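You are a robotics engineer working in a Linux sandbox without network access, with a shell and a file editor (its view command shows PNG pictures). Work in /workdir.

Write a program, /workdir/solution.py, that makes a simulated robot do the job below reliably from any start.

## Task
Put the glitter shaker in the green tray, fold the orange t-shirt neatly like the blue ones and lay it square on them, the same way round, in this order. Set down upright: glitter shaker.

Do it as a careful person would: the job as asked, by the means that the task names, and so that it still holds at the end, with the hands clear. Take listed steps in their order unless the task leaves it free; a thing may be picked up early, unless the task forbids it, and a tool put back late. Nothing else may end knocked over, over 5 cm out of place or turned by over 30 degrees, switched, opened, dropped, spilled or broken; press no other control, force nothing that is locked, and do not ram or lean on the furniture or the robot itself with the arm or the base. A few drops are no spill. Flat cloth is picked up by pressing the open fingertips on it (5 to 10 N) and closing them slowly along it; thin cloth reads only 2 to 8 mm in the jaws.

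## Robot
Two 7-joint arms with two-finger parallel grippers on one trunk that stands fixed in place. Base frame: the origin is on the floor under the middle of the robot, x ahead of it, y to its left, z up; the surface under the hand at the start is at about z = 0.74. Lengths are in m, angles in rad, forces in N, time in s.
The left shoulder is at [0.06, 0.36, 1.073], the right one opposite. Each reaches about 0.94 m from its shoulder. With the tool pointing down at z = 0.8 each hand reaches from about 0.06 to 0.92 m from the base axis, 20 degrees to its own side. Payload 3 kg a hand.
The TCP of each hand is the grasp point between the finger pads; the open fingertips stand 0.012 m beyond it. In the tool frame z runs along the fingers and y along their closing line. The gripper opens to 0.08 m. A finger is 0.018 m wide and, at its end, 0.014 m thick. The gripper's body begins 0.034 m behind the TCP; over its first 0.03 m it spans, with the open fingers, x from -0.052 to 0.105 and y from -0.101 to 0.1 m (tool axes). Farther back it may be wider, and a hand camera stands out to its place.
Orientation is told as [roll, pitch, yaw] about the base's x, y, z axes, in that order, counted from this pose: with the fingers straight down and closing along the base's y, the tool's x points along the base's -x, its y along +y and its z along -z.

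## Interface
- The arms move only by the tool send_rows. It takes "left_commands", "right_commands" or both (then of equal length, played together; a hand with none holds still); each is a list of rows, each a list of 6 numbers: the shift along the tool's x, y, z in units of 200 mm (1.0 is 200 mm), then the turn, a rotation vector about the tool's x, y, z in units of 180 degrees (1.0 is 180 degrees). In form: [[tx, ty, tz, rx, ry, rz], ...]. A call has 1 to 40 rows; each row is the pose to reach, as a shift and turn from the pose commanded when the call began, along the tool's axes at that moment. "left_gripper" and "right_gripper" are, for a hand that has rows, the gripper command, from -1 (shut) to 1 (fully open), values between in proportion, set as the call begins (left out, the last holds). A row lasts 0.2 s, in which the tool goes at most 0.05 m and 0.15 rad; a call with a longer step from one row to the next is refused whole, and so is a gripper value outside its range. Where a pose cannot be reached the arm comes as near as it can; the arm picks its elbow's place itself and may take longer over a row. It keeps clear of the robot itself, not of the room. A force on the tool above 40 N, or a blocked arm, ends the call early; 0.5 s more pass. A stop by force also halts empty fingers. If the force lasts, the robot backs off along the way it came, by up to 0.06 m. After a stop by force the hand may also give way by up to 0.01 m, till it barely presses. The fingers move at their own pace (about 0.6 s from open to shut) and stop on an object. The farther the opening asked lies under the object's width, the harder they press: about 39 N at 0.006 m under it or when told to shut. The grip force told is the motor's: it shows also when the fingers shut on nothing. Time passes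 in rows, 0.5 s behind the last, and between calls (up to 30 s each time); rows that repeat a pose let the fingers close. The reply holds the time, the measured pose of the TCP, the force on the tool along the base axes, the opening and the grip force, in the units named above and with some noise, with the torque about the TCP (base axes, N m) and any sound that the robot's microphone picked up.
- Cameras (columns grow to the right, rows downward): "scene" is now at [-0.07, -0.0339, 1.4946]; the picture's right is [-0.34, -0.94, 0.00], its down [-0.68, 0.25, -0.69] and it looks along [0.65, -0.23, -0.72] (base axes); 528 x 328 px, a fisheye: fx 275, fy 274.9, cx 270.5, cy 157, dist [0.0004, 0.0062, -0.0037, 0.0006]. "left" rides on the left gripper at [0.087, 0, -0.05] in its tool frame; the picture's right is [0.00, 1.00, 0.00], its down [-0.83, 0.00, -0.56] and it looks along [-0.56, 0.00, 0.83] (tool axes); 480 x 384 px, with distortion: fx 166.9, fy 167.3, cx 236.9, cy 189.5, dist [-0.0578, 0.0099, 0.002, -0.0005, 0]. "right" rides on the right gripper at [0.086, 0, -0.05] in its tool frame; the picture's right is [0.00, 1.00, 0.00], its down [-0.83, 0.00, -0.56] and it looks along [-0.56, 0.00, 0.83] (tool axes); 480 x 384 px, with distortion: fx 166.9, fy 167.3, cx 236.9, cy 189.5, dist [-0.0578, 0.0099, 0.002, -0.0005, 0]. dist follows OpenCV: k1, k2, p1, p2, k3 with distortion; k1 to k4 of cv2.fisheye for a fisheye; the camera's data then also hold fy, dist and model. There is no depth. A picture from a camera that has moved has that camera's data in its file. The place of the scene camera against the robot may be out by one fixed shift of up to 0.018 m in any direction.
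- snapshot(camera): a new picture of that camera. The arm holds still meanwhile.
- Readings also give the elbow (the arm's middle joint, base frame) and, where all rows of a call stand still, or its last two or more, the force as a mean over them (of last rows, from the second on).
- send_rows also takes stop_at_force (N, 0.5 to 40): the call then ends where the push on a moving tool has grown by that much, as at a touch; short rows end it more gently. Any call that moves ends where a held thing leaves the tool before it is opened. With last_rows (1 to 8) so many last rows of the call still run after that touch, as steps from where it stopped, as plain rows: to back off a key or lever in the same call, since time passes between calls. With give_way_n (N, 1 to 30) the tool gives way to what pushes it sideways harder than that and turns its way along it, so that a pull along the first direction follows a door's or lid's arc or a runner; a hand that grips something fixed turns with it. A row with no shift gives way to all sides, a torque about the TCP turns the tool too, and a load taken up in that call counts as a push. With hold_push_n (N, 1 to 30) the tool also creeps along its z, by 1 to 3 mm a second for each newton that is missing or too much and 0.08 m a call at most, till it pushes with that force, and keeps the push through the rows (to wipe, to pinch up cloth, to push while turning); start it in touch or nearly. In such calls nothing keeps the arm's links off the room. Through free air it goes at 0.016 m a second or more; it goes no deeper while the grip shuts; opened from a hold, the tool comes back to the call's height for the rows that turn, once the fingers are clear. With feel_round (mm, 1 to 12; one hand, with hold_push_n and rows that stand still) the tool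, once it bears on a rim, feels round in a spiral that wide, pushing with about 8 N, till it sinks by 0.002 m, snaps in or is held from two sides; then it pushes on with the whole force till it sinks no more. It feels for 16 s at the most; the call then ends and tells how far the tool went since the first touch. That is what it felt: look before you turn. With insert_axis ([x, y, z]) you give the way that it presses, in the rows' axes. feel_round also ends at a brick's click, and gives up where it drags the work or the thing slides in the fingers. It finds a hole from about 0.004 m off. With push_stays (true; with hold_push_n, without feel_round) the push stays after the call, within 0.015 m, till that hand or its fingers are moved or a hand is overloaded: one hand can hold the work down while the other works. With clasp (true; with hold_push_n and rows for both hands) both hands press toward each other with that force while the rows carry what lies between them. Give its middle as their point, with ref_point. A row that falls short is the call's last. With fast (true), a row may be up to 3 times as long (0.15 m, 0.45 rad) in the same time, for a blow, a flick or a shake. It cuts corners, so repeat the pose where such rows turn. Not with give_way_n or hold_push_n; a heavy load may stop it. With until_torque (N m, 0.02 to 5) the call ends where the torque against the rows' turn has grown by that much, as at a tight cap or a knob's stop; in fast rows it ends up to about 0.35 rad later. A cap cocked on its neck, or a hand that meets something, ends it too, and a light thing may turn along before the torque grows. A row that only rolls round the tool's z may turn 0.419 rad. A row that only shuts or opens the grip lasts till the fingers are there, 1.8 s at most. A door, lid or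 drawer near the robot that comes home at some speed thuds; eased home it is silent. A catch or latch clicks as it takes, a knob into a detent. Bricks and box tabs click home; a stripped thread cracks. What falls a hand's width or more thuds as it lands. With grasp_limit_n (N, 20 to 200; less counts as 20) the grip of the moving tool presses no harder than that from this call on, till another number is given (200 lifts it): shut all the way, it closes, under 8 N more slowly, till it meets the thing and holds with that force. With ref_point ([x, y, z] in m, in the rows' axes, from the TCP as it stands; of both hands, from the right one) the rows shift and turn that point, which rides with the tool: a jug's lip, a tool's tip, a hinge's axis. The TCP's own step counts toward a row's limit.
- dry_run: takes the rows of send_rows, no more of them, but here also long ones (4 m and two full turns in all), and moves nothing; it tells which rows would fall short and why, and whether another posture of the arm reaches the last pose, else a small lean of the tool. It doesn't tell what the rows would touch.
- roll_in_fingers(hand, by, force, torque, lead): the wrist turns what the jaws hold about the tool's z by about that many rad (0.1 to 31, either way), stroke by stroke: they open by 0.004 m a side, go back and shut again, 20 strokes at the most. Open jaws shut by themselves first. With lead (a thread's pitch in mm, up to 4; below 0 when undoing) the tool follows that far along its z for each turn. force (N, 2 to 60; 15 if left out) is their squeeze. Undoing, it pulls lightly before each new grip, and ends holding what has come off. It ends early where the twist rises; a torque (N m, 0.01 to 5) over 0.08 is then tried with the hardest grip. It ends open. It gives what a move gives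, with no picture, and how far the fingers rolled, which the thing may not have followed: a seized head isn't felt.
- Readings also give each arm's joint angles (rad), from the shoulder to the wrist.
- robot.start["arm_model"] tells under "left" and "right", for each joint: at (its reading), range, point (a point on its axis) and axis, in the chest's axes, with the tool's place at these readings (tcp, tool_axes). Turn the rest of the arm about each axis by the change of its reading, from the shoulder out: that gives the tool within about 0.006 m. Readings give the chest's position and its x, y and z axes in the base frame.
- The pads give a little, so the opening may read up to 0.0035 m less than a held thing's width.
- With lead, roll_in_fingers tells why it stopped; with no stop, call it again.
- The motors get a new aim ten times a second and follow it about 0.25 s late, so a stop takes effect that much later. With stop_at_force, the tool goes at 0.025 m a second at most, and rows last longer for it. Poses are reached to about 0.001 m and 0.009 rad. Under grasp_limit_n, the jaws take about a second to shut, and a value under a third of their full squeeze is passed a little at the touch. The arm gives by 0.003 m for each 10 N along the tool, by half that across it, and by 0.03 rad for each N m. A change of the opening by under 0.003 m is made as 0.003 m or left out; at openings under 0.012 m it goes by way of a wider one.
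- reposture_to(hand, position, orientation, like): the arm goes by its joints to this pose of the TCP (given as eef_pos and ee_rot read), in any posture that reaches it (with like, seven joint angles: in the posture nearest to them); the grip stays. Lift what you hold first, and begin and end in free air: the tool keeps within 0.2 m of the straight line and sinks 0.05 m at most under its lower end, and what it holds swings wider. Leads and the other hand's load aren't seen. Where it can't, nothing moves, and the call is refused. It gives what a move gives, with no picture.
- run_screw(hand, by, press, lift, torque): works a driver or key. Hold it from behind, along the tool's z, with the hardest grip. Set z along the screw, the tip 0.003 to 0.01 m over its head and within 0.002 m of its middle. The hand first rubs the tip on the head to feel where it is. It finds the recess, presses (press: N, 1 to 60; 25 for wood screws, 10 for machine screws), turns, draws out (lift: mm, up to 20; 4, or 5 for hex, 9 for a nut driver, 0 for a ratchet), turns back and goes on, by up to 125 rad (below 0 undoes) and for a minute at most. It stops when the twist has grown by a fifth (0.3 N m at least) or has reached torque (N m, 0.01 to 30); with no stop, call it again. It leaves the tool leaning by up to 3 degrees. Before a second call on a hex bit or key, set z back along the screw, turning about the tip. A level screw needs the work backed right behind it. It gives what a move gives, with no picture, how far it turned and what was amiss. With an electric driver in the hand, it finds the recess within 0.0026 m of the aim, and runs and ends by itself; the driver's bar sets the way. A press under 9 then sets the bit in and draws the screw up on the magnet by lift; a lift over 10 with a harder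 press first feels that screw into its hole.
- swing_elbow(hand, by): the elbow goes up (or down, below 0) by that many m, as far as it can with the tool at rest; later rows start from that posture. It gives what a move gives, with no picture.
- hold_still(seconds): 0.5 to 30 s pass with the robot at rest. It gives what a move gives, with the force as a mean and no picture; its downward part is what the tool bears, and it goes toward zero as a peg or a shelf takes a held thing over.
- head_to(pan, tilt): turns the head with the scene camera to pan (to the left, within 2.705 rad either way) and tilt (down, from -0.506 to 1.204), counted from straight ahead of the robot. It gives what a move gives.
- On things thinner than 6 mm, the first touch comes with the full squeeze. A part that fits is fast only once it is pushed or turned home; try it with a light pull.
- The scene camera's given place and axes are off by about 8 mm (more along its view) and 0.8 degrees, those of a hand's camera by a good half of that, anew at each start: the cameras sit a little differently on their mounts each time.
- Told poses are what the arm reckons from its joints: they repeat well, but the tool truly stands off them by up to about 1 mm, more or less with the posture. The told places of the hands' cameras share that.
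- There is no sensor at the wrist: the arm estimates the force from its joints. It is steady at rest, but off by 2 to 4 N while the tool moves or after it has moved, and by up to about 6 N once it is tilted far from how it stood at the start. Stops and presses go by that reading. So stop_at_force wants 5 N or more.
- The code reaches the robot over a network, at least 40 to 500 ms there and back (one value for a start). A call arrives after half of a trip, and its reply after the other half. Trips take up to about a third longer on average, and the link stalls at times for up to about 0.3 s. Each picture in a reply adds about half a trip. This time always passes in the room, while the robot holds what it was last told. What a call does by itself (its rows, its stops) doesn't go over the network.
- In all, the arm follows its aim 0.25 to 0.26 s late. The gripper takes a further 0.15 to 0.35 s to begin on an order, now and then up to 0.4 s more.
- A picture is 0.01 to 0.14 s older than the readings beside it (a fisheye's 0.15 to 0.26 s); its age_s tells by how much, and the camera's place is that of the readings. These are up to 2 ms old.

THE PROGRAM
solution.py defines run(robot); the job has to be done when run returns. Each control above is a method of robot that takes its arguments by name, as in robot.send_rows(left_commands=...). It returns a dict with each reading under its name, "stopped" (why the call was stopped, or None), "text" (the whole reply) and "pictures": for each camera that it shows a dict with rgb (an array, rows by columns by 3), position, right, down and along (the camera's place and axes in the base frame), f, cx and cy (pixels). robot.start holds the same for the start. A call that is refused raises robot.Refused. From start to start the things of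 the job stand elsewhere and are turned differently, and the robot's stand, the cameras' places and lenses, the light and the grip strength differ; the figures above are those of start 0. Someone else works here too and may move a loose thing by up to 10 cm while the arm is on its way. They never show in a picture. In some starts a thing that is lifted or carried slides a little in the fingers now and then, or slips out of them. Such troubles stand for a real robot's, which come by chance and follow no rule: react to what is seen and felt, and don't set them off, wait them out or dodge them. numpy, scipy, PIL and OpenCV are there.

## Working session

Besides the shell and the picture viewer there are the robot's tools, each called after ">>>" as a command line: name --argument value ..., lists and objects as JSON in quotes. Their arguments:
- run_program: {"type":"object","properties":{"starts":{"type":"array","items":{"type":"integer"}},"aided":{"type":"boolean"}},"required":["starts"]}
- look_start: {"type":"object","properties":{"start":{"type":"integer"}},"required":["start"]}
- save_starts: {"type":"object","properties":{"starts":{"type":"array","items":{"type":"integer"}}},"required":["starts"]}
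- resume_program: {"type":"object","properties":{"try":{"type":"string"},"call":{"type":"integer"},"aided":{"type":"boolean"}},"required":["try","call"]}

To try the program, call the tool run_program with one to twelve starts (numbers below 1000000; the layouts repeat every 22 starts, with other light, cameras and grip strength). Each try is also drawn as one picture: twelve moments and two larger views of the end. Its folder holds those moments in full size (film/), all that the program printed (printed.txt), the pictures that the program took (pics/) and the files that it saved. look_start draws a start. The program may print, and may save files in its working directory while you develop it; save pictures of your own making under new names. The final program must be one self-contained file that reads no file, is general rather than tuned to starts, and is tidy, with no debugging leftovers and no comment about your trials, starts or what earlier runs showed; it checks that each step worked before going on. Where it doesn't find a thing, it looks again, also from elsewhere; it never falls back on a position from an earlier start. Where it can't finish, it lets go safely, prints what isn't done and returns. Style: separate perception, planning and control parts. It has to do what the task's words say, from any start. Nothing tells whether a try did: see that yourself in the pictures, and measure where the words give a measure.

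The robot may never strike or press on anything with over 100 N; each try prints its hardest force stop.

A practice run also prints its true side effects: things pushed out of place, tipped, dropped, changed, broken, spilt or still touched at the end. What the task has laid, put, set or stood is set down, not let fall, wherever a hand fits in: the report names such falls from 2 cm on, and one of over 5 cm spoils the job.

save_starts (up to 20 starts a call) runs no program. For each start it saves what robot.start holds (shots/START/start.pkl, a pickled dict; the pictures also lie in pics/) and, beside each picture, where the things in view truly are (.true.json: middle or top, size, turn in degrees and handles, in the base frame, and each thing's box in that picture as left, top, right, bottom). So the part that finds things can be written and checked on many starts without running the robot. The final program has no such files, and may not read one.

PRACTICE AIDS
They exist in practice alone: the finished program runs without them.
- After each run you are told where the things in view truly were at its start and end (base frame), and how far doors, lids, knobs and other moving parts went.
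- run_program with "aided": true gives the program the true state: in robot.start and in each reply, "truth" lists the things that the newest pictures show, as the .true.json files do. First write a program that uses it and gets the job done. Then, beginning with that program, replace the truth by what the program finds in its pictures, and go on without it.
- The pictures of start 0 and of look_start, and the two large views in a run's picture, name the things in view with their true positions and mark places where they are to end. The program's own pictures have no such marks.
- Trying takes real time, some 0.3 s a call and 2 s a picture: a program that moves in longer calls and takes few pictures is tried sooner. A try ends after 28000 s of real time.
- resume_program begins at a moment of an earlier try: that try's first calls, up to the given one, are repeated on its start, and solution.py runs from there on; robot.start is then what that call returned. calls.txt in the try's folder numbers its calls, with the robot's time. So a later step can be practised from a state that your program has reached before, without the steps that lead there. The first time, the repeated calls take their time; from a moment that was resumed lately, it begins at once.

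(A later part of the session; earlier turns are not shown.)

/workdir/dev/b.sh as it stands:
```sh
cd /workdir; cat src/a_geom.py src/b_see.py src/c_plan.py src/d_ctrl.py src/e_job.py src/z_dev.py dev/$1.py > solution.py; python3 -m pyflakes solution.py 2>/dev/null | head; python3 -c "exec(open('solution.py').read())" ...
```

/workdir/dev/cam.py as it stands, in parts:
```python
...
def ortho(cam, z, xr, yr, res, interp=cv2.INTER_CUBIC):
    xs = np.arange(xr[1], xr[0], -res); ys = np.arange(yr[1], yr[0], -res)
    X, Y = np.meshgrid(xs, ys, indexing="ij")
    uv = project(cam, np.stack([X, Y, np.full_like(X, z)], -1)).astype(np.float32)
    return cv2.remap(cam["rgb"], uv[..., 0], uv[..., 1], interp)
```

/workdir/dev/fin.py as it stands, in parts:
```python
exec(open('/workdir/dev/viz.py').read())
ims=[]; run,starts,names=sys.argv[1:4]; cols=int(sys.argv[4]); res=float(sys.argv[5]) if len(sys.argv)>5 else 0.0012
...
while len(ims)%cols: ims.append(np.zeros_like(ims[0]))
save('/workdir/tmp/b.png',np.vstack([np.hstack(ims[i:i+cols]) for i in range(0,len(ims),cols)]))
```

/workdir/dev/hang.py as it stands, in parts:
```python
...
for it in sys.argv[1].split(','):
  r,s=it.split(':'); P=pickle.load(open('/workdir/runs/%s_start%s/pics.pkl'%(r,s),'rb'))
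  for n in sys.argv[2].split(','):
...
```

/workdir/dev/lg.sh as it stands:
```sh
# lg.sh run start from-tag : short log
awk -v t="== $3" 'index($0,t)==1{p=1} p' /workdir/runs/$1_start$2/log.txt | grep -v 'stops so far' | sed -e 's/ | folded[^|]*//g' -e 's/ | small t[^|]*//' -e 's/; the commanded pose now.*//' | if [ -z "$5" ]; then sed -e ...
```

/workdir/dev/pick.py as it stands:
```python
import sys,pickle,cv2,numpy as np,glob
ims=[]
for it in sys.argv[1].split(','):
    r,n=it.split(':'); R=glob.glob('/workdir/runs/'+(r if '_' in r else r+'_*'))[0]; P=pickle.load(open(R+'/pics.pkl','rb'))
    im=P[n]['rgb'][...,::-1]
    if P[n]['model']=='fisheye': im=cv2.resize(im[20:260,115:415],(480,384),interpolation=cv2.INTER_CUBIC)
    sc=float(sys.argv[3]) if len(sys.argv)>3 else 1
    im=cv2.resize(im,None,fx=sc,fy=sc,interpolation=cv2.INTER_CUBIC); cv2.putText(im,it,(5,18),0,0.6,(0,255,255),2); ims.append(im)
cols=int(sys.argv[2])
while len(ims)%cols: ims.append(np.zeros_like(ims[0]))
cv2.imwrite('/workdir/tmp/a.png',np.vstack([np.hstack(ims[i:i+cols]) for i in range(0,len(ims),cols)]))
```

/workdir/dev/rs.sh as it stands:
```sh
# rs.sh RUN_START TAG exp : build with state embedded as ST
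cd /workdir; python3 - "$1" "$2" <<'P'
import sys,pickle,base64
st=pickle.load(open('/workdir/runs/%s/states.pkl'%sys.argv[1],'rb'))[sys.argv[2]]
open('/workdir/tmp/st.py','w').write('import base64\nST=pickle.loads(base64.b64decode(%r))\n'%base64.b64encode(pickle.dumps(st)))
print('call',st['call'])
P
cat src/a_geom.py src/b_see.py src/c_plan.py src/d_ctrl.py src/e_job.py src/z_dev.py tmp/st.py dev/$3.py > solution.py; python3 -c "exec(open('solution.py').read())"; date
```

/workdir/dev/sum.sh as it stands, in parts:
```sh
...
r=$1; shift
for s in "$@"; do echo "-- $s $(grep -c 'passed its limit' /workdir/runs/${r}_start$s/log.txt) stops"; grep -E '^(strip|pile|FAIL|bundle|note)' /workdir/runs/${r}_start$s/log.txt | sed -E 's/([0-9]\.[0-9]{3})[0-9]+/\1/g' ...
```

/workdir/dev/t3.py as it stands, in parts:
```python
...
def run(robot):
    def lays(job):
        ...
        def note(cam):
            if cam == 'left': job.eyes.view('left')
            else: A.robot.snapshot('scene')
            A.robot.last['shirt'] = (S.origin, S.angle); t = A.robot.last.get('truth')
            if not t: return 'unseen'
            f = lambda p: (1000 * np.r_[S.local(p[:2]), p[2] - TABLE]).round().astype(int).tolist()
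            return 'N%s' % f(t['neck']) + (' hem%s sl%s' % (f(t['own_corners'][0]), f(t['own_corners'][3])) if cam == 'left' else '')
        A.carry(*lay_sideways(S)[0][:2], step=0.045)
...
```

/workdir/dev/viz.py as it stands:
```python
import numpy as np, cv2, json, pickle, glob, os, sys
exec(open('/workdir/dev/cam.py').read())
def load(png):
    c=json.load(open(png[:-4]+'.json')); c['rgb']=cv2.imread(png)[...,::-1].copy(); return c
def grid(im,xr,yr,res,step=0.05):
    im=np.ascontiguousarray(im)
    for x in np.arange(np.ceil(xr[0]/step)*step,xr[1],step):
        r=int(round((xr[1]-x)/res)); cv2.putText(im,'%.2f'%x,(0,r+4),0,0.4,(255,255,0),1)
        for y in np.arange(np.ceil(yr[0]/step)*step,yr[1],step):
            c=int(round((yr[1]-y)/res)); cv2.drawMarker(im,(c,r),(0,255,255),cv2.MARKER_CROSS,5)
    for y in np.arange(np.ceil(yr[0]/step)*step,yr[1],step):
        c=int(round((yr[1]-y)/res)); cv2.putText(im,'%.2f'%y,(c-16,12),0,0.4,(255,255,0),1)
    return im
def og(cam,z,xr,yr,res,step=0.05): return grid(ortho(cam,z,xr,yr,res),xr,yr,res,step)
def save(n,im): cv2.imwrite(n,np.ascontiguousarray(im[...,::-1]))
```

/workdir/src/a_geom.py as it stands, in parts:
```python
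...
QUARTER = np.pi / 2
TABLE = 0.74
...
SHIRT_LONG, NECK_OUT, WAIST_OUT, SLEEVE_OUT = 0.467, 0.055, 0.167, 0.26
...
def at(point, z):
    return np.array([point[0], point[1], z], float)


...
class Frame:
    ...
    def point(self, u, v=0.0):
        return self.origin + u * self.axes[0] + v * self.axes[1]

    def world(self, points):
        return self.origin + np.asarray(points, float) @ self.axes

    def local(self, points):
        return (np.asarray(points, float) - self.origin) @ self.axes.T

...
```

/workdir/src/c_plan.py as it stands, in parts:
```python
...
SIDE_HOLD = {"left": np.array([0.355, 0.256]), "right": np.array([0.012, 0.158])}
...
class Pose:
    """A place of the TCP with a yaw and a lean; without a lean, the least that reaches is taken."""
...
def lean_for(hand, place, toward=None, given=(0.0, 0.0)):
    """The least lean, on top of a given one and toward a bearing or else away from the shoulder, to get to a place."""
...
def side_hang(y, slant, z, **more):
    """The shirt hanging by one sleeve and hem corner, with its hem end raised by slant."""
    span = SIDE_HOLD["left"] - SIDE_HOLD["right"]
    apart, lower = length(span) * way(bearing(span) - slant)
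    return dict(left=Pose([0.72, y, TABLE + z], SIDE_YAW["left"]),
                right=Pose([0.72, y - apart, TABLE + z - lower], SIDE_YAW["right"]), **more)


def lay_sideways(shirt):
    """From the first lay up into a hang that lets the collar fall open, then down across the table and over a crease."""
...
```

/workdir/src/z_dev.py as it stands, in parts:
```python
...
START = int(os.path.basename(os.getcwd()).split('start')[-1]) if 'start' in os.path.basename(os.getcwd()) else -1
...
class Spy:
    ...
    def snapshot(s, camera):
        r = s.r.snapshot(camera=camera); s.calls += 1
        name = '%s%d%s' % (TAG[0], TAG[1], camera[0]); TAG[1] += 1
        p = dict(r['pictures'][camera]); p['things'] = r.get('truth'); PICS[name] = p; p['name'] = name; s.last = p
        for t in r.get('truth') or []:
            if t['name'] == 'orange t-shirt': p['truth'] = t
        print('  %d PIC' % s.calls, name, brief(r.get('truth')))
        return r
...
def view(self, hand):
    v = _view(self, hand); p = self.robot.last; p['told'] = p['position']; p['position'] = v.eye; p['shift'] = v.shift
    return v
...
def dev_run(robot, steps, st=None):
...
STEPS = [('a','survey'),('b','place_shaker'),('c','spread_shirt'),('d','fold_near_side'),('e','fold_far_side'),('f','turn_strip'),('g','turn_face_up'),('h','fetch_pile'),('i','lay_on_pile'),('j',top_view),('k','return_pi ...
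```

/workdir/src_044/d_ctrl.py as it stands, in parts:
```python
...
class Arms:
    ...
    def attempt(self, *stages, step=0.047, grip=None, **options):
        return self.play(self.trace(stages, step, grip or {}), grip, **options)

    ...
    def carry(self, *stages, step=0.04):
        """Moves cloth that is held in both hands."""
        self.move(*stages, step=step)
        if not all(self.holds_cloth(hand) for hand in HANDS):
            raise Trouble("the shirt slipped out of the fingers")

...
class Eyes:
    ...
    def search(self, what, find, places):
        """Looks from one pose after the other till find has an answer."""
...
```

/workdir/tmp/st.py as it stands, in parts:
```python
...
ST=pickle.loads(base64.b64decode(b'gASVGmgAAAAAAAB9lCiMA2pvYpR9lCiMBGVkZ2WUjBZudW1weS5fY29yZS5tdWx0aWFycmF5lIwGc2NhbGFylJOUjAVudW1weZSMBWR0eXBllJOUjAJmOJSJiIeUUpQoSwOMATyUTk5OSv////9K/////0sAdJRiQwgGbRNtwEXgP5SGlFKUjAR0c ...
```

```bash
cd /workdir; python3 - <<'E'
import pickle
s=pickle.load(open('/workdir/shots/0/start.pkl','rb'))
print(s['arm_model']['left']['range'], s['arm_model']['left']['at'])
E
cat > dev/pinch.py <<'E'
exec(open('/workdir/dev/viz.py').read())
import re
ims=[]
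for it in sys.argv[1].split(','):
    R='/workdir/runs/%s_start%s'%tuple(it.split(':')); P=pickle.load(open(R+'/pics.pkl','rb')); L=open(R+'/log.txt').read()
    L=L[L.index('== c'):]; m=re.search(r'n1 l\[([-0-9., ]+)\] F\S+ \S+ \S+ w(0.00\d+)',L); p=eval(m.group(1)); w=m.group(2)
    n=re.findall(r'PIC (c\dl)',L[:m.start()])[-1]
    res=0.0005; xr=(p[0]-0.085,p[0]+0.06); yr=(p[1]-0.1,p[1]+0.04)
    im=np.ascontiguousarray(ortho(P[n],0.757,xr,yr,res)); im=np.clip(im*(200/np.percentile(im,95)),0,255).astype(np.uint8)
    px=lambda q:(int((yr[1]-q[1])/res),int((xr[1]-q[0])/res))
    cv2.circle(im,px(p),5,(255,255,255),2); t=P[n].get('truth'); T=t['own_corners']; a=np.arctan2(T[2][1]-T[3][1],T[2][0]-T[3][0]); a0=np.arctan2(T[2][1]-T[1][1],T[2][0]-T[1][0])
    d=np.array(p[:2])-T[2][:2]; print(it,'along %.1f across %.1f z %.4f w %s'%(1000*d@[np.cos(a0+0.6),np.sin(a0+0.6)],1000*d@[-np.sin(a0+0.6),np.cos(a0+0.6)],p[2],w))
    for l,q in zip('ABCD',t['own_corners']): cv2.circle(im,px(q),2,(0,0,255),-1)
    cv2.putText(im,it+' '+w,(4,18),0,0.55,(0,255,255),2); ims.append(im[:285,:275])
cols=5
while len(ims)%cols: ims.append(np.zeros_like(ims[0]))
save('/workdir/tmp/b.png',np.vstack([np.hstack(ims[i:i+cols]) for i in range(0,len(ims),cols)]))
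E
python3 dev/pinch.py 053:10,053:1,053:4,053:21,053:14,053:16,053:3,053:9,053:13,053:5,051:10,051:13,051:1,051:16,051:7
```

```text
[[-2.86234, 2.86234], [-1.72788, 1.72788], [-2.86234, 2.86234], [0.10472, 3.03687], [-2.86234, 2.86234], [-0.57596, 3.12414], [-3.64774, 2.07694]] [0.09233, -0.43947, 0.12601, 2.49861, 0.06056, 1.08018, 0.17785]
053:10 along -2.8 across -8.0 z 0.7550 w 0.0024
053:1 along -2.9 across -3.3 z 0.7550 w 0.0022
053:4 along -1.0 across -6.6 z 0.7568 w 0.0029
053:21 along -2.7 across -11.8 z 0.7559 w 0.0031
053:14 along -2.6 across -10.4 z 0.7563 w 0.0032
053:16 along -3.5 across -9.1 z 0.7556 w 0.0032
053:3 along -3.0 across -8.8 z 0.7556 w 0.0031
053:9 along -2.4 across -8.3 z 0.7563 w 0.0032
053:13 along -1.2 across -9.5 z 0.7566 w 0.0033
053:5 along -2.1 across -9.4 z 0.7556 w 0.0034
051:10 along -2.2 across -8.0 z 0.7564 w 0.0029
051:13 along -1.2 across -8.0 z 0.7567 w 0.0033
051:1 along -2.9 across -3.9 z 0.7548 w 0.0024
051:16 along -2.6 across -8.8 z 0.7556 w 0.0032
051:7 along -5.2 across -10.5 z 0.7550 w 0.0031
```

View /workdir/tmp/b.png

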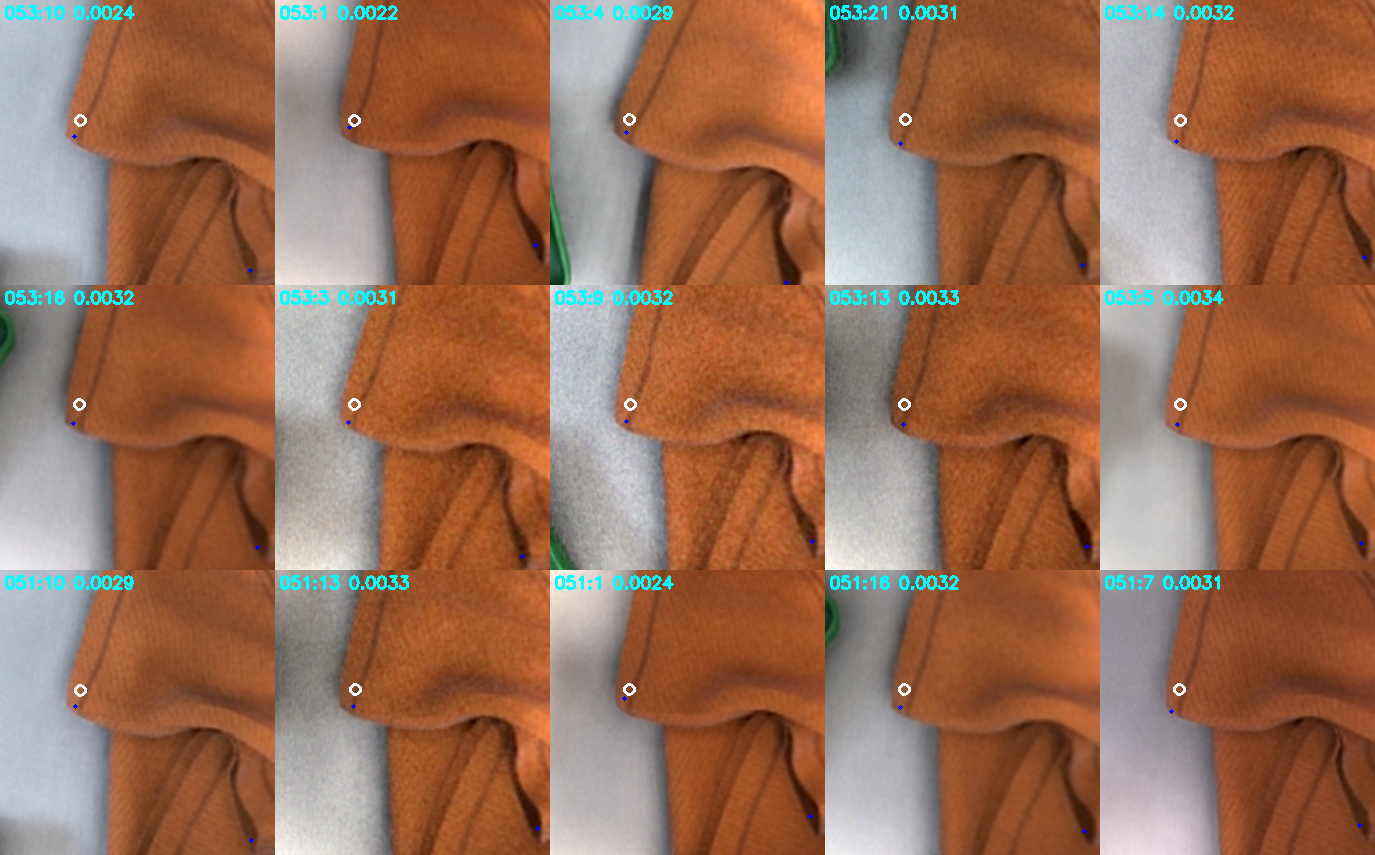

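```bash
cd /workdir; cat > dev/t3.py <<'E'
def tweak(st, yaw=0.6, closer=0.0, lean=0.0):
    p = st['left']; p.yaw = yaw; p.place[1] -= closer
    if lean: p.lean = lean_for('left', p.place, given=np.array([0.0, lean]))
    return st
def held2(shirt, slant, vp, slack=0.0, **more):
    rise = np.array([-np.sin(slant), np.cos(slant)])
    poses = {}
    for hand, held in SIDE_HOLD.items():
        height = (held - [SHIRT_LONG, vp]) @ rise
        poses[hand] = Pose(at(shirt.world(held - rise * height), TABLE + 0.005 + height + slack), 0.6 if hand == 'left' else QUARTER)
    return dict(poses, **more)
VAR = dict(G=dict(yaw=1.55), H=dict(yaw=1.3), I=dict(closer=-0.025), J=dict(yaw=1.55, closer=-0.02), K=dict(yaw=1.0, lean=0.5), L=dict(yaw=1.0, lean=-0.5), N=dict(yaw=1.55), A=dict())
def run(robot):
    def lays(job):
        A = job.arms; S = job.shirt; names = sorted(VAR); s = 0.18
        y = S.point(SIDE_HOLD["left"][0] + 0.04)[1]
        def note(cam):
            if cam == 'left': job.eyes.view('left')
            else: A.robot.snapshot('scene')
            A.robot.last['shirt'] = (S.origin, S.angle); t = A.robot.last.get('truth')
            if not t: return 'unseen'
            f = lambda p: (1000 * np.r_[S.local(p[:2]), p[2] - TABLE]).round().astype(int).tolist()
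            return 'N%s' % f(t['neck']) + (' hem%s sl%s' % (f(t['own_corners'][0]), f(t['own_corners'][3])) if cam == 'left' else '')
        A.carry(*lay_sideways(S)[0][:2], step=0.045)
        for k in range(len(names)):
            name = names[(START + k) % len(names)]; kw = VAR[name]; TAG[:] = ['d' + name, 0]
            hang = lambda sl, z, **m: tweak(side_hang(y, sl, z, **m), **kw)
            if name != 'N':
                A.attempt(hang(0.85, 0.50, hold=4), step=0.045)
                A.attempt(hang((0.85 + s) / 2, 0.53, step=0.015), hang(s, 0.545, step=0.015))
            else: A.attempt(hang(0.3, 0.545, hold=3), step=0.045)
            A.attempt(tweak(held2(S, s, -0.228, 0.03, step=0.02, hold=2), **kw)); out = [note('scene')]
            A.attempt(tweak(held2(S, s, -0.187, 0.015), **kw), tweak(held2(S, s, -0.04), **kw), step=0.04)
            A.attempt(held2(S, 0.15, 0.06), tweak(held2(S, 0.0, 0.105), yaw=-0.5), step=0.04)
            print('note', name, *out, '|', note('left'))
            if k < len(names) - 1: A.attempt(held2(S, 0.28, 0.0), held2(S, 0.3, -0.13), side_hang(y, 0.5, 0.55), step=0.045)
    dev_run(robot, STEPS[:3] + [('d', lays)])
E
bash dev/b.sh t3
```

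```text
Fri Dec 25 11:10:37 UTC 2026
```

>>> run_program --starts '[13,16,3,9,5,1]' --aided true

```text
start 13: the program ran to its end; ended at 268 s after 126 calls; force stops 0; side effects: hs tee is still touched; picture: runs/054_start13/film.png
truly, at the start (base frame, m): glitter shaker middle [0.63, -0.32, 0.766], turned 38.0 degrees; green tray top [0.758, 0.342, 0.744], turned -78.0 degrees; orange t-shirt middle [0.726, 0.051, 0.75], its own corners (two of the hem, then the upper outer ends) [[0.66, 0.143, 0.767], [0.64, 0.102, 0.742], [0.72, 0.236, 0.758], [0.704, -0.221, 0.741]], the middle of its top edge [0.698, -0.03, 0.772], 42% lying open; small tray middle [0.758, 0.342, 0.752], turned -78.0 degrees; folded blue t-shirt middle [0.748, -0.5, 0.771], turned -102.0 degrees; folded blue t-shirt middle [0.756, -0.514, 0.75], turned -105.0 degrees
truly, at the end (base frame, m): glitter shaker middle [0.754, 0.339, 0.77], turned 26.0 degrees; green tray top [0.758, 0.342, 0.744], turned -78.0 degrees; orange t-shirt middle [0.673, 0.041, 0.756], its own corners (two of the hem, then the upper outer ends) [[0.774, -0.201, 0.742], [0.526, -0.218, 0.782], [0.525, 0.139, 0.898], [0.9, 0.147, 0.741]], the middle of its top edge [0.66, 0.255, 0.742], 82% lying open; small tray middle [0.758, 0.342, 0.752], turned -78.0 degrees; folded blue t-shirt middle [0.748, -0.5, 0.771], turned -102.0 degrees; folded blue t-shirt middle [0.756, -0.514, 0.75], turned -105.0 degrees
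DONE

start 16: the program ran to its end; ended at 267 s after 129 calls; force stops 0; side effects: hs tee is still touched; picture: runs/054_start16/film.png
truly, at the start (base frame, m): glitter shaker middle [0.596, -0.2, 0.766], turned 52.0 degrees; green tray top [0.792, 0.428, 0.744], turned -126.0 degrees; orange t-shirt middle [0.759, 0.162, 0.75], its own corners (two of the hem, then the upper outer ends) [[0.693, 0.254, 0.767], [0.674, 0.213, 0.742], [0.753, 0.347, 0.758], [0.739, -0.11, 0.741]], the middle of its top edge [0.732, 0.081, 0.772], 42% lying open; small tray middle [0.792, 0.428, 0.752], turned -126.0 degrees
truly, at the end (base frame, m): glitter shaker middle [0.789, 0.425, 0.77], turned 77.0 degrees; green tray top [0.792, 0.428, 0.744], turned -126.0 degrees; orange t-shirt middle [0.673, 0.052, 0.759], its own corners (two of the hem, then the upper outer ends) [[0.792, -0.186, 0.742], [0.528, -0.209, 0.782], [0.527, 0.148, 0.899], [0.91, 0.166, 0.741]], the middle of its top edge [0.658, 0.269, 0.742], 80% lying open; folded blue t-shirt middle [0.778, -0.389, 0.771], turned -104.0 degrees; folded blue t-shirt middle [0.786, -0.402, 0.75], turned -106.0 degrees; small tray middle [0.792, 0.428, 0.752], turned -126.0 degrees
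DONE

start 3: the program ran to its end; ended at 253 s after 118 calls; force stops 0; side effects: hs tee is still touched; picture: runs/054_start3/film.png
truly, at the start (base frame, m): glitter shaker middle [0.651, -0.239, 0.766], turned -115.0 degrees; green tray top [0.706, 0.353, 0.744], turned -100.0 degrees; orange t-shirt middle [0.744, 0.058, 0.75], its own corners (two of the hem, then the upper outer ends) [[0.685, 0.155, 0.767], [0.662, 0.115, 0.742], [0.752, 0.243, 0.758], [0.703, -0.211, 0.741]], the middle of its top edge [0.71, -0.021, 0.772], 42% lying open; small tray middle [0.706, 0.353, 0.752], turned -100.0 degrees; folded blue t-shirt middle [0.81, -0.46, 0.771], turned -93.0 degrees
truly, at the end (base frame, m): glitter shaker middle [0.703, 0.351, 0.77], turned -129.0 degrees; green tray top [0.706, 0.353, 0.744], turned -100.0 degrees; orange t-shirt middle [0.675, 0.053, 0.759], its own corners (two of the hem, then the upper outer ends) [[0.804, -0.187, 0.742], [0.525, -0.206, 0.781], [0.525, 0.148, 0.899], [0.908, 0.183, 0.741]], the middle of its top edge [0.713, 0.202, 0.748], 78% lying open; small tray middle [0.706, 0.353, 0.752], turned -100.0 degrees; folded blue t-shirt middle [0.81, -0.46, 0.771], turned -93.0 degrees; folded blue t-shirt middle [0.819, -0.471, 0.75], turned -95.0 degrees
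DONE

start 9: the program ran to its end; ended at 251 s after 116 calls; force stops 0; side effects: hs tee is still touched; picture: runs/054_start9/film.png
truly, at the start (base frame, m): glitter shaker middle [0.795, -0.336, 0.766], turned 140.0 degrees; green tray top [0.691, 0.269, 0.744], turned -60.0 degrees; orange t-shirt middle [0.772, -0.007, 0.75], its own corners (two of the hem, then the upper outer ends) [[0.705, 0.084, 0.767], [0.686, 0.043, 0.742], [0.764, 0.178, 0.758], [0.754, -0.279, 0.741]], the middle of its top edge [0.745, -0.088, 0.772], 42% lying open; small tray middle [0.691, 0.269, 0.752], turned -60.0 degrees; folded blue t-shirt middle [0.768, -0.55, 0.771], turned -63.0 degrees
truly, at the end (base frame, m): glitter shaker middle [0.686, 0.273, 0.77], turned 169.0 degrees; green tray top [0.692, 0.269, 0.744], turned -60.0 degrees; orange t-shirt middle [0.676, -0.041, 0.757], its own corners (two of the hem, then the upper outer ends) [[0.806, -0.293, 0.742], [0.516, -0.298, 0.78], [0.523, 0.057, 0.897], [0.895, 0.062, 0.741]], the middle of its top edge [0.664, 0.178, 0.742], 84% lying open; small tray middle [0.692, 0.269, 0.752], turned -60.0 degrees; folded blue t-shirt middle [0.768, -0.55, 0.771], turned -63.0 degrees; folded blue t-shirt middle [0.781, -0.552, 0.75], turned -65.0 degrees
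DONE

start 5: the program ran to its end; ended at 290 s after 120 calls; force stops 0; side effects: hs tee is still touched; picture: runs/054_start5/film.png
truly, at the start (base frame, m): glitter shaker middle [0.62, -0.21, 0.766], turned -159.0 degrees; green tray top [0.716, 0.352, 0.744], turned -115.0 degrees; orange t-shirt middle [0.713, 0.041, 0.75], its own corners (two of the hem, then the upper outer ends) [[0.647, 0.133, 0.767], [0.627, 0.091, 0.742], [0.706, 0.226, 0.758], [0.694, -0.231, 0.741]], the middle of its top edge [0.686, -0.04, 0.772], 42% lying open; small tray middle [0.716, 0.352, 0.752], turned -115.0 degrees; folded blue t-shirt middle [0.832, -0.44, 0.771], turned -86.0 degrees; folded blue t-shirt middle [0.844, -0.445, 0.75], turned -89.0 degrees
truly, at the end (base frame, m): glitter shaker middle [0.716, 0.353, 0.77], turned -173.0 degrees; green tray top [0.716, 0.352, 0.744], turned -115.0 degrees; orange t-shirt middle [0.699, 0.05, 0.76], its own corners (two of the hem, then the upper outer ends) [[0.878, -0.156, 0.742], [0.551, -0.202, 0.767], [0.553, 0.142, 0.9], [0.931, 0.17, 0.743]], the middle of its top edge [0.659, 0.238, 0.742], 76% lying open; small tray middle [0.716, 0.352, 0.752], turned -115.0 degrees; folded blue t-shirt middle [0.832, -0.44, 0.771], turned -86.0 degrees; folded blue t-shirt middle [0.844, -0.445, 0.75], turned -89.0 degrees
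DONE

start 1: the program ran to its end; ended at 251 s after 107 calls; force stops 0; side effects: hs tee is still touched; picture: runs/054_start1/film.png
truly, at the start (base frame, m): glitter shaker middle [0.626, -0.147, 0.766], turned 40.0 degrees; green tray top [0.696, 0.459, 0.744], turned -90.0 degrees; orange t-shirt middle [0.681, 0.139, 0.75], its own corners (two of the hem, then the upper outer ends) [[0.613, 0.23, 0.767], [0.594, 0.188, 0.742], [0.671, 0.324, 0.757], [0.665, -0.133, 0.741]], the middle of its top edge [0.654, 0.058, 0.772], 42% lying open; folded blue t-shirt middle [0.697, -0.363, 0.771], turned -82.0 degrees; folded blue t-shirt middle [0.711, -0.364, 0.75], turned -85.0 degrees; small tray middle [0.696, 0.459, 0.752], turned -90.0 degrees
truly, at the end (base frame, m): glitter shaker middle [0.69, 0.456, 0.77], turned 11.0 degrees; green tray top [0.696, 0.459, 0.744], turned -90.0 degrees; orange t-shirt middle [0.672, 0.058, 0.757], its own corners (two of the hem, then the upper outer ends) [[0.806, -0.179, 0.747], [0.525, -0.205, 0.782], [0.532, 0.144, 0.9], [0.919, 0.184, 0.741]], the middle of its top edge [0.652, 0.274, 0.742], 82% lying open; folded blue t-shirt middle [0.697, -0.363, 0.771], turned -82.0 degrees; folded blue t-shirt middle [0.711, -0.364, 0.75], turned -85.0 degrees; small tray middle [0.696, 0.459, 0.752], turned -90.0 degrees
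DONE
```

```bash
cd /workdir; for v in A G H I J K L N; do for s in 13 16 3 9 5 1; do grep -h "^note $v" runs/054_start$s/log.txt | sed -e "s/^note/$s/" -e 's/, /,/g'; done; done; cat runs/054_start*/log.txt | grep '>>' | grep -v 'was asked' | cut -c1-150 | sed -E 's/[0-9.]+/N/g' | sort | uniq -c
```

```text
13 A N[500,-269,265] | N[472,-26,2] hem[6,-186,2] sl[365,-269,1]
16 A N[491,-317,284] | N[426,-55,18] hem[15,-168,2] sl[386,-272,2]
3 A N[477,-326,278] | N[395,-56,30] hem[22,-175,2] sl[389,-271,1]
9 A N[502,-260,266] | N[475,-35,2] hem[4,-177,2] sl[359,-266,1]
5 A N[506,-221,279] | N[456,-16,2] hem[30,-202,2] sl[396,-287,7]
1 A N[505,-289,275] | N[481,-21,2] hem[28,-175,7] sl[391,-288,1]
13 G N[502,-246,252] | N[473,-27,2] hem[4,-185,2] sl[358,-263,1]
16 G N[500,-292,271] | N[477,-7,2] hem[17,-170,2] sl[380,-264,1]
3 G N[497,-293,266] | N[415,-67,24] hem[24,-177,2] sl[388,-263,1]
9 G N[507,-248,260] | N[480,-18,2] hem[13,-177,2] sl[370,-268,1]
5 G N[505,-209,265] | N[468,-11,2] hem[40,-209,2] sl[396,-281,5]
1 G N[504,-271,265] | N[481,-9,2] hem[24,-195,2] sl[385,-276,2]
13 H N[502,-257,255] | N[474,-33,2] hem[11,-150,1] sl[360,-264,1]
16 H N[499,-299,272] | N[477,-10,2] hem[14,-181,2] sl[378,-264,1]
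3 H N[494,-300,270] | N[409,-81,8] hem[20,-172,2] sl[390,-276,1]
9 H N[512,-254,265] | N[479,-22,2] hem[12,-172,2] sl[372,-268,1]
5 H N[512,-230,272] | N[487,-11,2] hem[51,-219,2] sl[404,-283,2]
1 H N[512,-273,269] | N[482,-10,2] hem[25,-182,2] sl[383,-271,1]
13 I N[518,-266,263] | N[472,-28,2] hem[16,-144,2] sl[375,-286,1]
16 I N[504,-299,278] | N[456,-45,17] hem[5,-164,2] sl[383,-266,1]
3 I N[467,-330,289] | N[455,-14,21] hem[29,-177,2] sl[400,-255,3]
9 I N[516,-255,271] | N[451,-53,6] hem[10,-175,2] sl[367,-271,1]
5 I N[525,-244,275] | N[453,-14,5] hem[57,-214,2] sl[393,-274,4]
1 I N[521,-274,274] | N[483,-13,2] hem[24,-177,2] sl[395,-282,2]
13 J N[515,-241,251] | N[470,-29,2] hem[14,-143,2] sl[362,-269,1]
16 J N[513,-252,265] | N[449,-52,12] hem[6,-158,2] sl[371,-265,1]
3 J N[508,-277,271] | N[452,-51,17] hem[23,-177,2] sl[377,-263,1]
9 J N[513,-234,256] | N[457,-19,2] hem[14,-178,2] sl[353,-257,1]
5 J N[517,-229,263] | N[449,-1,2] hem[55,-220,2] sl[381,-273,3]
1 J N[521,-251,264] | N[476,-12,2] hem[19,-187,2] sl[388,-280,1]
13 K N[489,-310,289] | N[416,-71,12] hem[23,-162,2] sl[400,-260,3]
16 K N[506,-226,283] | N[479,-10,2] hem[16,-158,2] sl[391,-275,3]
3 K N[479,-321,289] | N[429,-45,15] hem[33,-182,2] sl[405,-267,3]
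9 K N[512,-258,275] | N[481,-17,2] hem[20,-186,2] sl[380,-272,1]
5 K N[429,-327,295] | N[485,-4,2] hem[37,-195,2] sl[400,-258,1]
1 K N[510,-285,281] | N[485,-4,2] hem[26,-193,2] sl[402,-276,2]
13 L N[499,-269,256] | N[470,-32,2] hem[5,-176,2] sl[360,-275,1]
16 L N[497,-231,260] | N[467,-35,2] hem[9,-168,2] sl[357,-273,1]
3 L N[494,-304,269] | N[417,-62,11] hem[17,-187,2] sl[379,-273,1]
9 L N[498,-245,254] | N[472,-46,2] hem[-3,-188,2] sl[349,-264,1]
5 L N[501,-220,264] | N[471,-33,2] hem[24,-193,2] sl[389,-293,6]
1 L N[507,-262,258] | N[479,-28,2] hem[11,-196,2] sl[375,-285,1]
13 N N[502,-239,254] | N[472,-21,2] hem[6,-188,2] sl[361,-265,1]
16 N N[502,-215,263] | N[476,-25,2] hem[21,-159,2] sl[373,-277,1]
3 N N[498,-289,268] | N[420,-57,9] hem[24,-178,2] sl[387,-267,1]
9 N N[503,-237,254] | N[477,-31,2] hem[13,-172,2] sl[357,-257,1]
5 N N[501,-205,265] | N[467,-13,2] hem[40,-192,2] sl[397,-282,5]
1 N N[513,-254,262] | N[485,-19,2] hem[17,-189,2] sl[385,-282,1]
```

```bash
cd /workdir; python3 - <<'E'
s=open('dev/t3.py').read()
a=s.index('VAR = dict'); b=s.index('def run')
s=s[:a]+"VAR = dict(P=(0.3,True,dict(yaw=1.55)), Q=(0.3,False,dict(yaw=1.55)), R=(0.3,True,dict(yaw=1.55,lean=-0.5)), S=(0.42,True,dict(yaw=1.55)), T=(0.18,True,dict(yaw=1.55)), U=(0.3,True,dict(yaw=1.8)))\n"+s[b:]
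s=s.replace("name = names[(START + k) % len(names)]; kw = VAR[name];","name = names[k]; s, steep, kw = VAR[name]; t = 0.2335 * np.tan(s);").replace("if name != 'N':","if steep:")
s=s.replace("held2(S, s, -0.228, 0.03","held2(S, s, -0.27 + t, 0.03").replace("held2(S, s, -0.187, 0.015)","held2(S, s, -0.23 + t, 0.015)").replace("tweak(held2(S, s, -0.04), **kw)","tweak(held2(S, s, -0.02), **kw)")
s=s.replace("dev_run(robot, STEPS[:3] + [('d', lays)])","dev_run(robot, [('d', lays)], ST)")
open('dev/t4.py','w').write(s)
E
bash dev/rs.sh 053_start9 d t4
```

```text
call 53
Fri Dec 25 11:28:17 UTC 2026
```

>>> resume_program --try "053_start9" --call 53 --aided true

```text
start 9: the program ran to its end; ended at 211 s after 47 calls; force stops 0; side effects: hs tee is still touched; picture: runs/055_start9/film.png
truly, at the start (base frame, m): glitter shaker middle [0.795, -0.336, 0.766], turned 140.0 degrees; green tray top [0.691, 0.269, 0.744], turned -60.0 degrees; orange t-shirt middle [0.772, -0.007, 0.75], its own corners (two of the hem, then the upper outer ends) [[0.705, 0.084, 0.767], [0.686, 0.043, 0.742], [0.764, 0.178, 0.758], [0.754, -0.279, 0.741]], the middle of its top edge [0.745, -0.088, 0.772], 42% lying open; small tray middle [0.691, 0.269, 0.752], turned -60.0 degrees; folded blue t-shirt middle [0.768, -0.55, 0.771], turned -63.0 degrees
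truly, at the end (base frame, m): glitter shaker middle [0.686, 0.273, 0.77], turned 169.0 degrees; green tray top [0.692, 0.269, 0.744], turned -60.0 degrees; orange t-shirt middle [0.664, -0.032, 0.758], its own corners (two of the hem, then the upper outer ends) [[0.822, -0.271, 0.742], [0.523, -0.297, 0.781], [0.521, 0.058, 0.898], [0.873, 0.074, 0.744]], the middle of its top edge [0.642, 0.185, 0.742], 81% lying open; small tray middle [0.692, 0.269, 0.752], turned -60.0 degrees; folded blue t-shirt middle [0.768, -0.55, 0.771], turned -63.0 degrees; folded blue t-shirt middle [0.781, -0.552, 0.75], turned -65.0 degrees
DONE
```

```bash
cd /workdir; ls -d runs/055*; grep -h -E "^note|>>|FAIL" runs/055*/log.txt | cut -c1-150
```

```text
runs/055_start9
note P N[526, -246, 236] | N[429, -58, 9] hem[37, -200, 2] sl[377, -251, 1]
note Q N[535, -245, 236] | N[428, -59, 8] hem[30, -195, 2] sl[380, -255, 2]
note R N[530, -237, 226] | N[480, -21, 2] hem[28, -209, 2] sl[366, -253, 3]
note S N[556, -169, 198] | N[484, -4, 2] hem[61, -212, 3] sl[371, -233, 4]
note T N[509, -266, 267] | N[479, -16, 2] hem[19, -190, 2] sl[378, -267, 4]
note U N[534, -218, 231] | N[482, -13, 2] hem[26, -193, 2] sl[371, -244, 4]
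```

```bash
cd /workdir; python3 dev/pick.py 055_start9:dP1l,055_start9:dQ1l,055_start9:dR1l,055_start9:dT1l,054_start3:dG1l,054_start3:dN1l,054_start16:dJ1l,054_start16:dA1l,055_start9:dP0s,055_start9:dR0s,055_start9:dT0s,054_start3:dG0s 4 0.75
```

```text
(no output)
```

View /workdir/tmp/a.png

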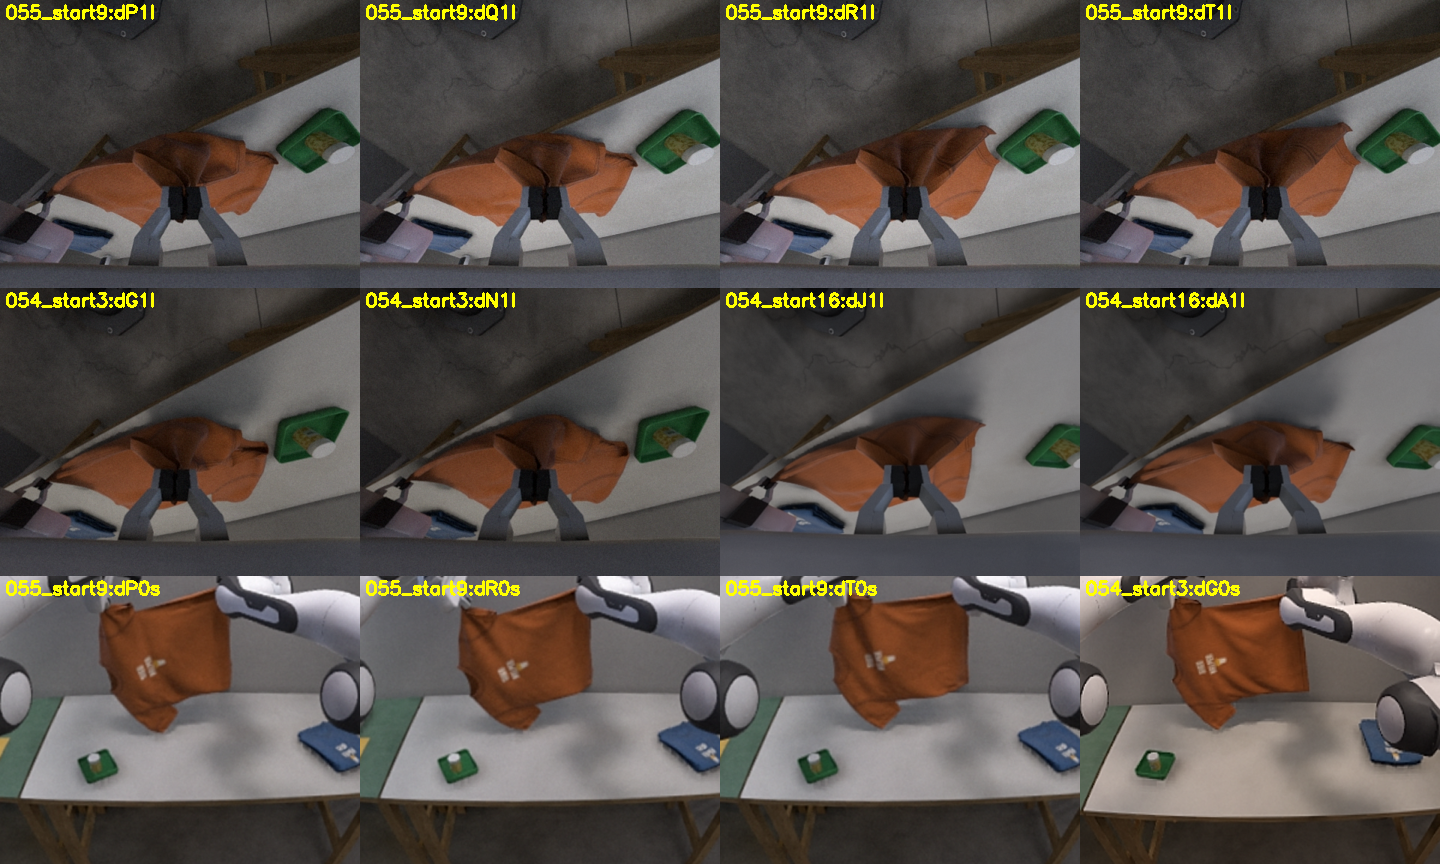

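```bash
cd /workdir; python3 - <<'E'
import pickle
print(list(pickle.load(open('/workdir/runs/051_start7/pics.pkl','rb'))))
E
python3 dev/multi.py 051 0,2,7,15,16,11 f0l z 2>/dev/null; python3 dev/multi.py 051 0,2,7,15,16,11 f0l 0.75 0.5 0.78 -0.27 0.3 0.0012 3; cp tmp/b.png tmp/c.png; python3 dev/multi.py 051 0,2,7,15,16,11 g0l 0.75 0.48 0.9 -0.06 0.225 0.0012 6; python3 - <<'E'
import cv2,numpy as np
a=cv2.imread('/workdir/tmp/c.png'); b=cv2.imread('/workdir/tmp/b.png'); w=max(a.shape[1],b.shape[1]); p=lambda i:np.pad(i,((0,0),(0,w-i.shape[1]),(0,0)))
cv2.imwrite('/workdir/tmp/a.png',np.vstack([p(a),p(b)]))
E
```

```text
['a0l', 'a1r', 'b0r', 'b1r', 'b2l', 'b3l', 'b4r', 'b5l', 'b6l', 'b7l', 'b8l', 'b9r', 'b10r', 'b11r', 'c0l', 'c1r', 'c2l', 'c3r', 'd0s', 'd1s', 'd2s', 'd3s', 'd4s', 'e0l', 'f0l', 'f1l', 'g0l', 'h0r', 'h1r', 'i0s', 'i1s', 'i2s', 'j0r']
```

View /workdir/tmp/a.png

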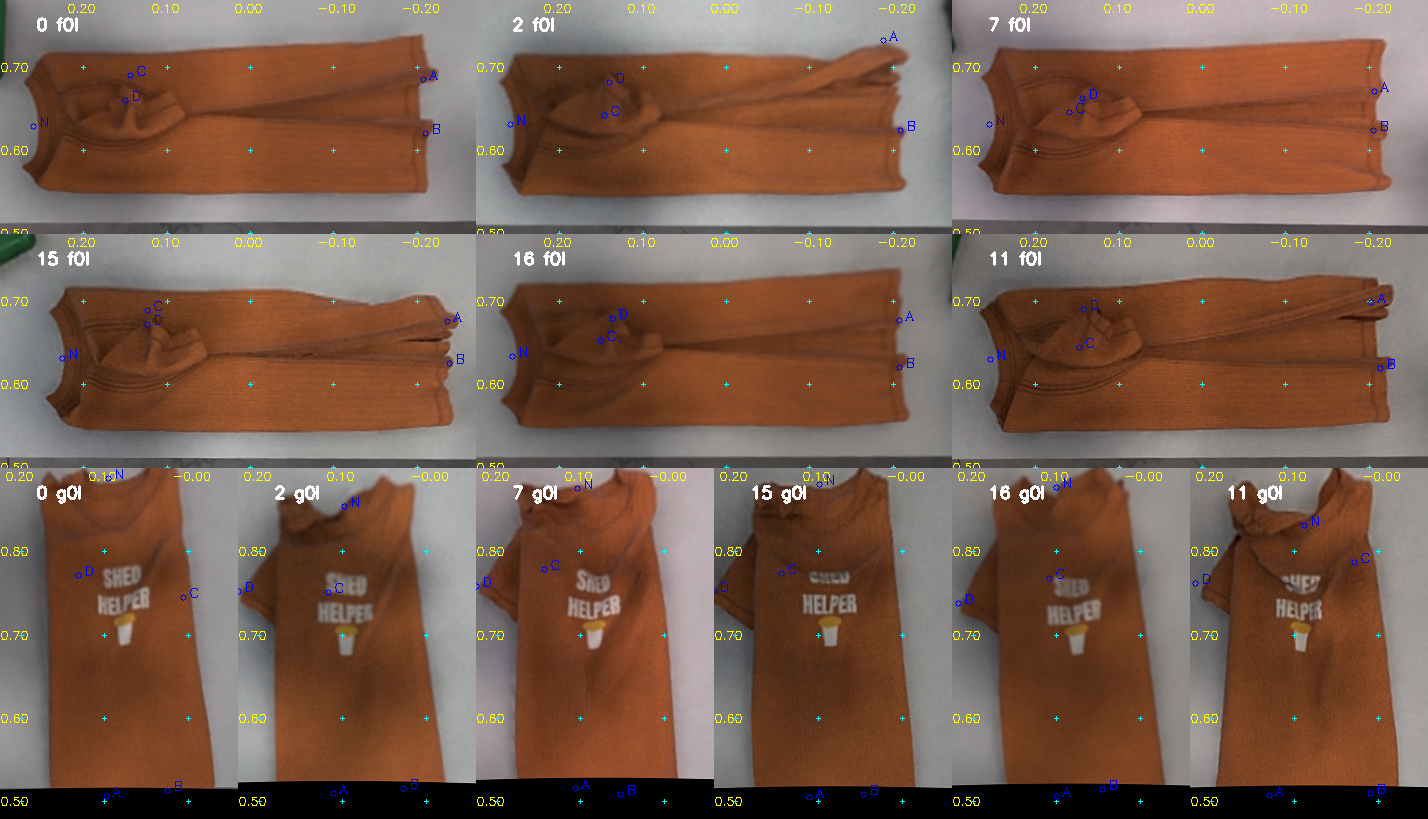

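```bash
cd /workdir; for s in 0 7; do W=260 bash dev/lg.sh 051 $s d 26 t | sed -e 's/glitter[^|]*|//' -e 's/ F\[[^]]*\]//g' | tail -19 | cut -c1-170; done; python3 dev/multi.py 051 0,7,16,1 e0l 0.745 0.5 0.96 -0.27 0.3 0.0009 2
```

```text
  61 t108 n29 l[0.3769, 0.1478, 0.7703] w0.0029 r[0.4748, -0.1953, 0.7697] w0.003
  62 PIC d3s  shirt ABCD [[0.793, -0.211, 0.742], [0.474, -0.206, 0.756], [0.375, 0.146, 0.774], [0.882, 0.158, 0.748]] N [0.628, 0.261, 0.743]| folded  [0.728, -0.501, 0
  63 t112 n13 l[0.6618, 0.16, 0.7694] w0.0029 r[0.5841, -0.1955, 0.7679] w0.003
  64 PIC d4s  shirt ABCD [[0.793, -0.211, 0.742], [0.583, -0.207, 0.754], [0.66, 0.158, 0.773], [0.882, 0.158, 0.748]] N [0.631, 0.262, 0.742]| folded  [0.728, -0.501, 0.
  65 t113 n1 l[0.6614, 0.1604, 0.7689] w0.0298 r[0.5842, -0.1958, 0.7679] w0.03
  66 t114 n4 l[0.6612, 0.16, 0.8586] w0.0298 r[0.584, -0.1958, 0.8577] w0.03
== e call 66 real 411
  67 t116 n6 r[0.6588, -0.3248, 0.9503] w0.03
  68 t118 n5 l[0.6697, 0.0268, 1.0504] w0.0298
  69 PIC e0l  shirt ABCD [[0.793, -0.211, 0.742], [0.601, -0.208, 0.76], [0.727, 0.147, 0.758], [0.882, 0.158, 0.748]] N [0.631, 0.262, 0.742]| folded  [0.728, -0.501, 0.
  70 t121 n13 l[0.861, 0.1435, 0.8151] w0.0359 r[0.7782, -0.1845, 0.8124] w0.0359
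  71 t123 n5 l[0.8611, 0.1428, 0.7569] w0.0359 r[0.7786, -0.1847, 0.7546] w0.0361
  72 t125 n1 l[0.8612, 0.1425, 0.757] w0.0036 r[0.7787, -0.1844, 0.7546] w0.0029
  73 t126 n2 l[0.8604, 0.1425, 0.7684] w0.0036 r[0.7786, -0.1853, 0.7674] w0.0029
  74 t129 n12 l[0.6398, 0.1479, 0.7683] w0.0036 r[0.6938, -0.1825, 0.7674] w0.0029
  75 t130 n1 l[0.6394, 0.1479, 0.768] w0.0296 r[0.6939, -0.1826, 0.7674] w0.0298
  76 t132 n4 l[0.639, 0.1479, 0.857] w0.0296 r[0.6934, -0.1826, 0.857] w0.0298
== f call 76 real 479
  77 t133 n6 r[0.6388, -0.3316, 0.9699] w0.0298
  72 PIC d2s  shirt ABCD [[0.916, -0.134, 0.945], [0.934, -0.038, 1.243], [0.796, 0.305, 1.229], [0.889, 0.174, 0.745]] N [0.866, 0.333, 0.965]
  73 t145 n4 l[0.799, 0.3061, 1.2245] w0.0031 r[0.9199, -0.0296, 1.2532] w0.0026
  >> right hand out of reach, approached as far as the arm can: row 1 (row 1: the arm is stretched; short by 0.005 m and 0.017 rad)
  74 t146 n3 l[0.7643, 0.2935, 1.173] w0.0031 r[0.8896, -0.0394, 1.2011] w0.0026
  75 t155 n37 l[0.3779, 0.15, 0.7703] w0.0031 r[0.4759, -0.1924, 0.7689] w0.0026
  76 PIC d3s  shirt ABCD [[0.794, -0.212, 0.742], [0.475, -0.206, 0.756], [0.377, 0.149, 0.776], [0.883, 0.149, 0.749]] N [0.63, 0.255, 0.742]| folded  [0.724, -0.455, 0.
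  77 t159 n13 l[0.6628, 0.1622, 0.7697] w0.0031 r[0.587, -0.1934, 0.7677] w0.0026
  78 PIC d4s  shirt ABCD [[0.794, -0.212, 0.742], [0.586, -0.207, 0.755], [0.662, 0.162, 0.775], [0.883, 0.149, 0.749]] N [0.633, 0.256, 0.742]| folded  [0.724, -0.455, 0
  79 t161 n1 l[0.6631, 0.1624, 0.7689] w0.0299 r[0.5871, -0.1934, 0.7677] w0.0296
  80 t163 n4 l[0.6629, 0.1619, 0.8592] w0.0299 r[0.5873, -0.1931, 0.8569] w0.0296
== e call 80 real 533
  81 t165 n6 r[0.6591, -0.3222, 0.9498] w0.0296
  82 t167 n5 l[0.6702, 0.0275, 1.05] w0.0299
  83 PIC e0l  shirt ABCD [[0.793, -0.212, 0.742], [0.605, -0.201, 0.762], [0.688, 0.155, 0.779], [0.883, 0.149, 0.749]] N [0.633, 0.256, 0.742]| folded  [0.724, -0.455, 0
  84 t172 n12 l[0.8649, 0.1311, 0.8152] w0.0359 r[0.7776, -0.1868, 0.8127] w0.0356
  85 t174 n5 l[0.8645, 0.1309, 0.7568] w0.0359 r[0.7782, -0.187, 0.7545] w0.0356
  86 t176 n1 l[0.8646, 0.1306, 0.7569] w0.0034 r[0.7785, -0.1869, 0.7543] w0.0029
  87 t178 n2 l[0.8643, 0.1308, 0.7694] w0.0034 r[0.7775, -0.1871, 0.7675] w0.0029
  88 t181 n12 l[0.6409, 0.1386, 0.7688] w0.0034 r[0.6933, -0.1838, 0.7677] w0.0029
```

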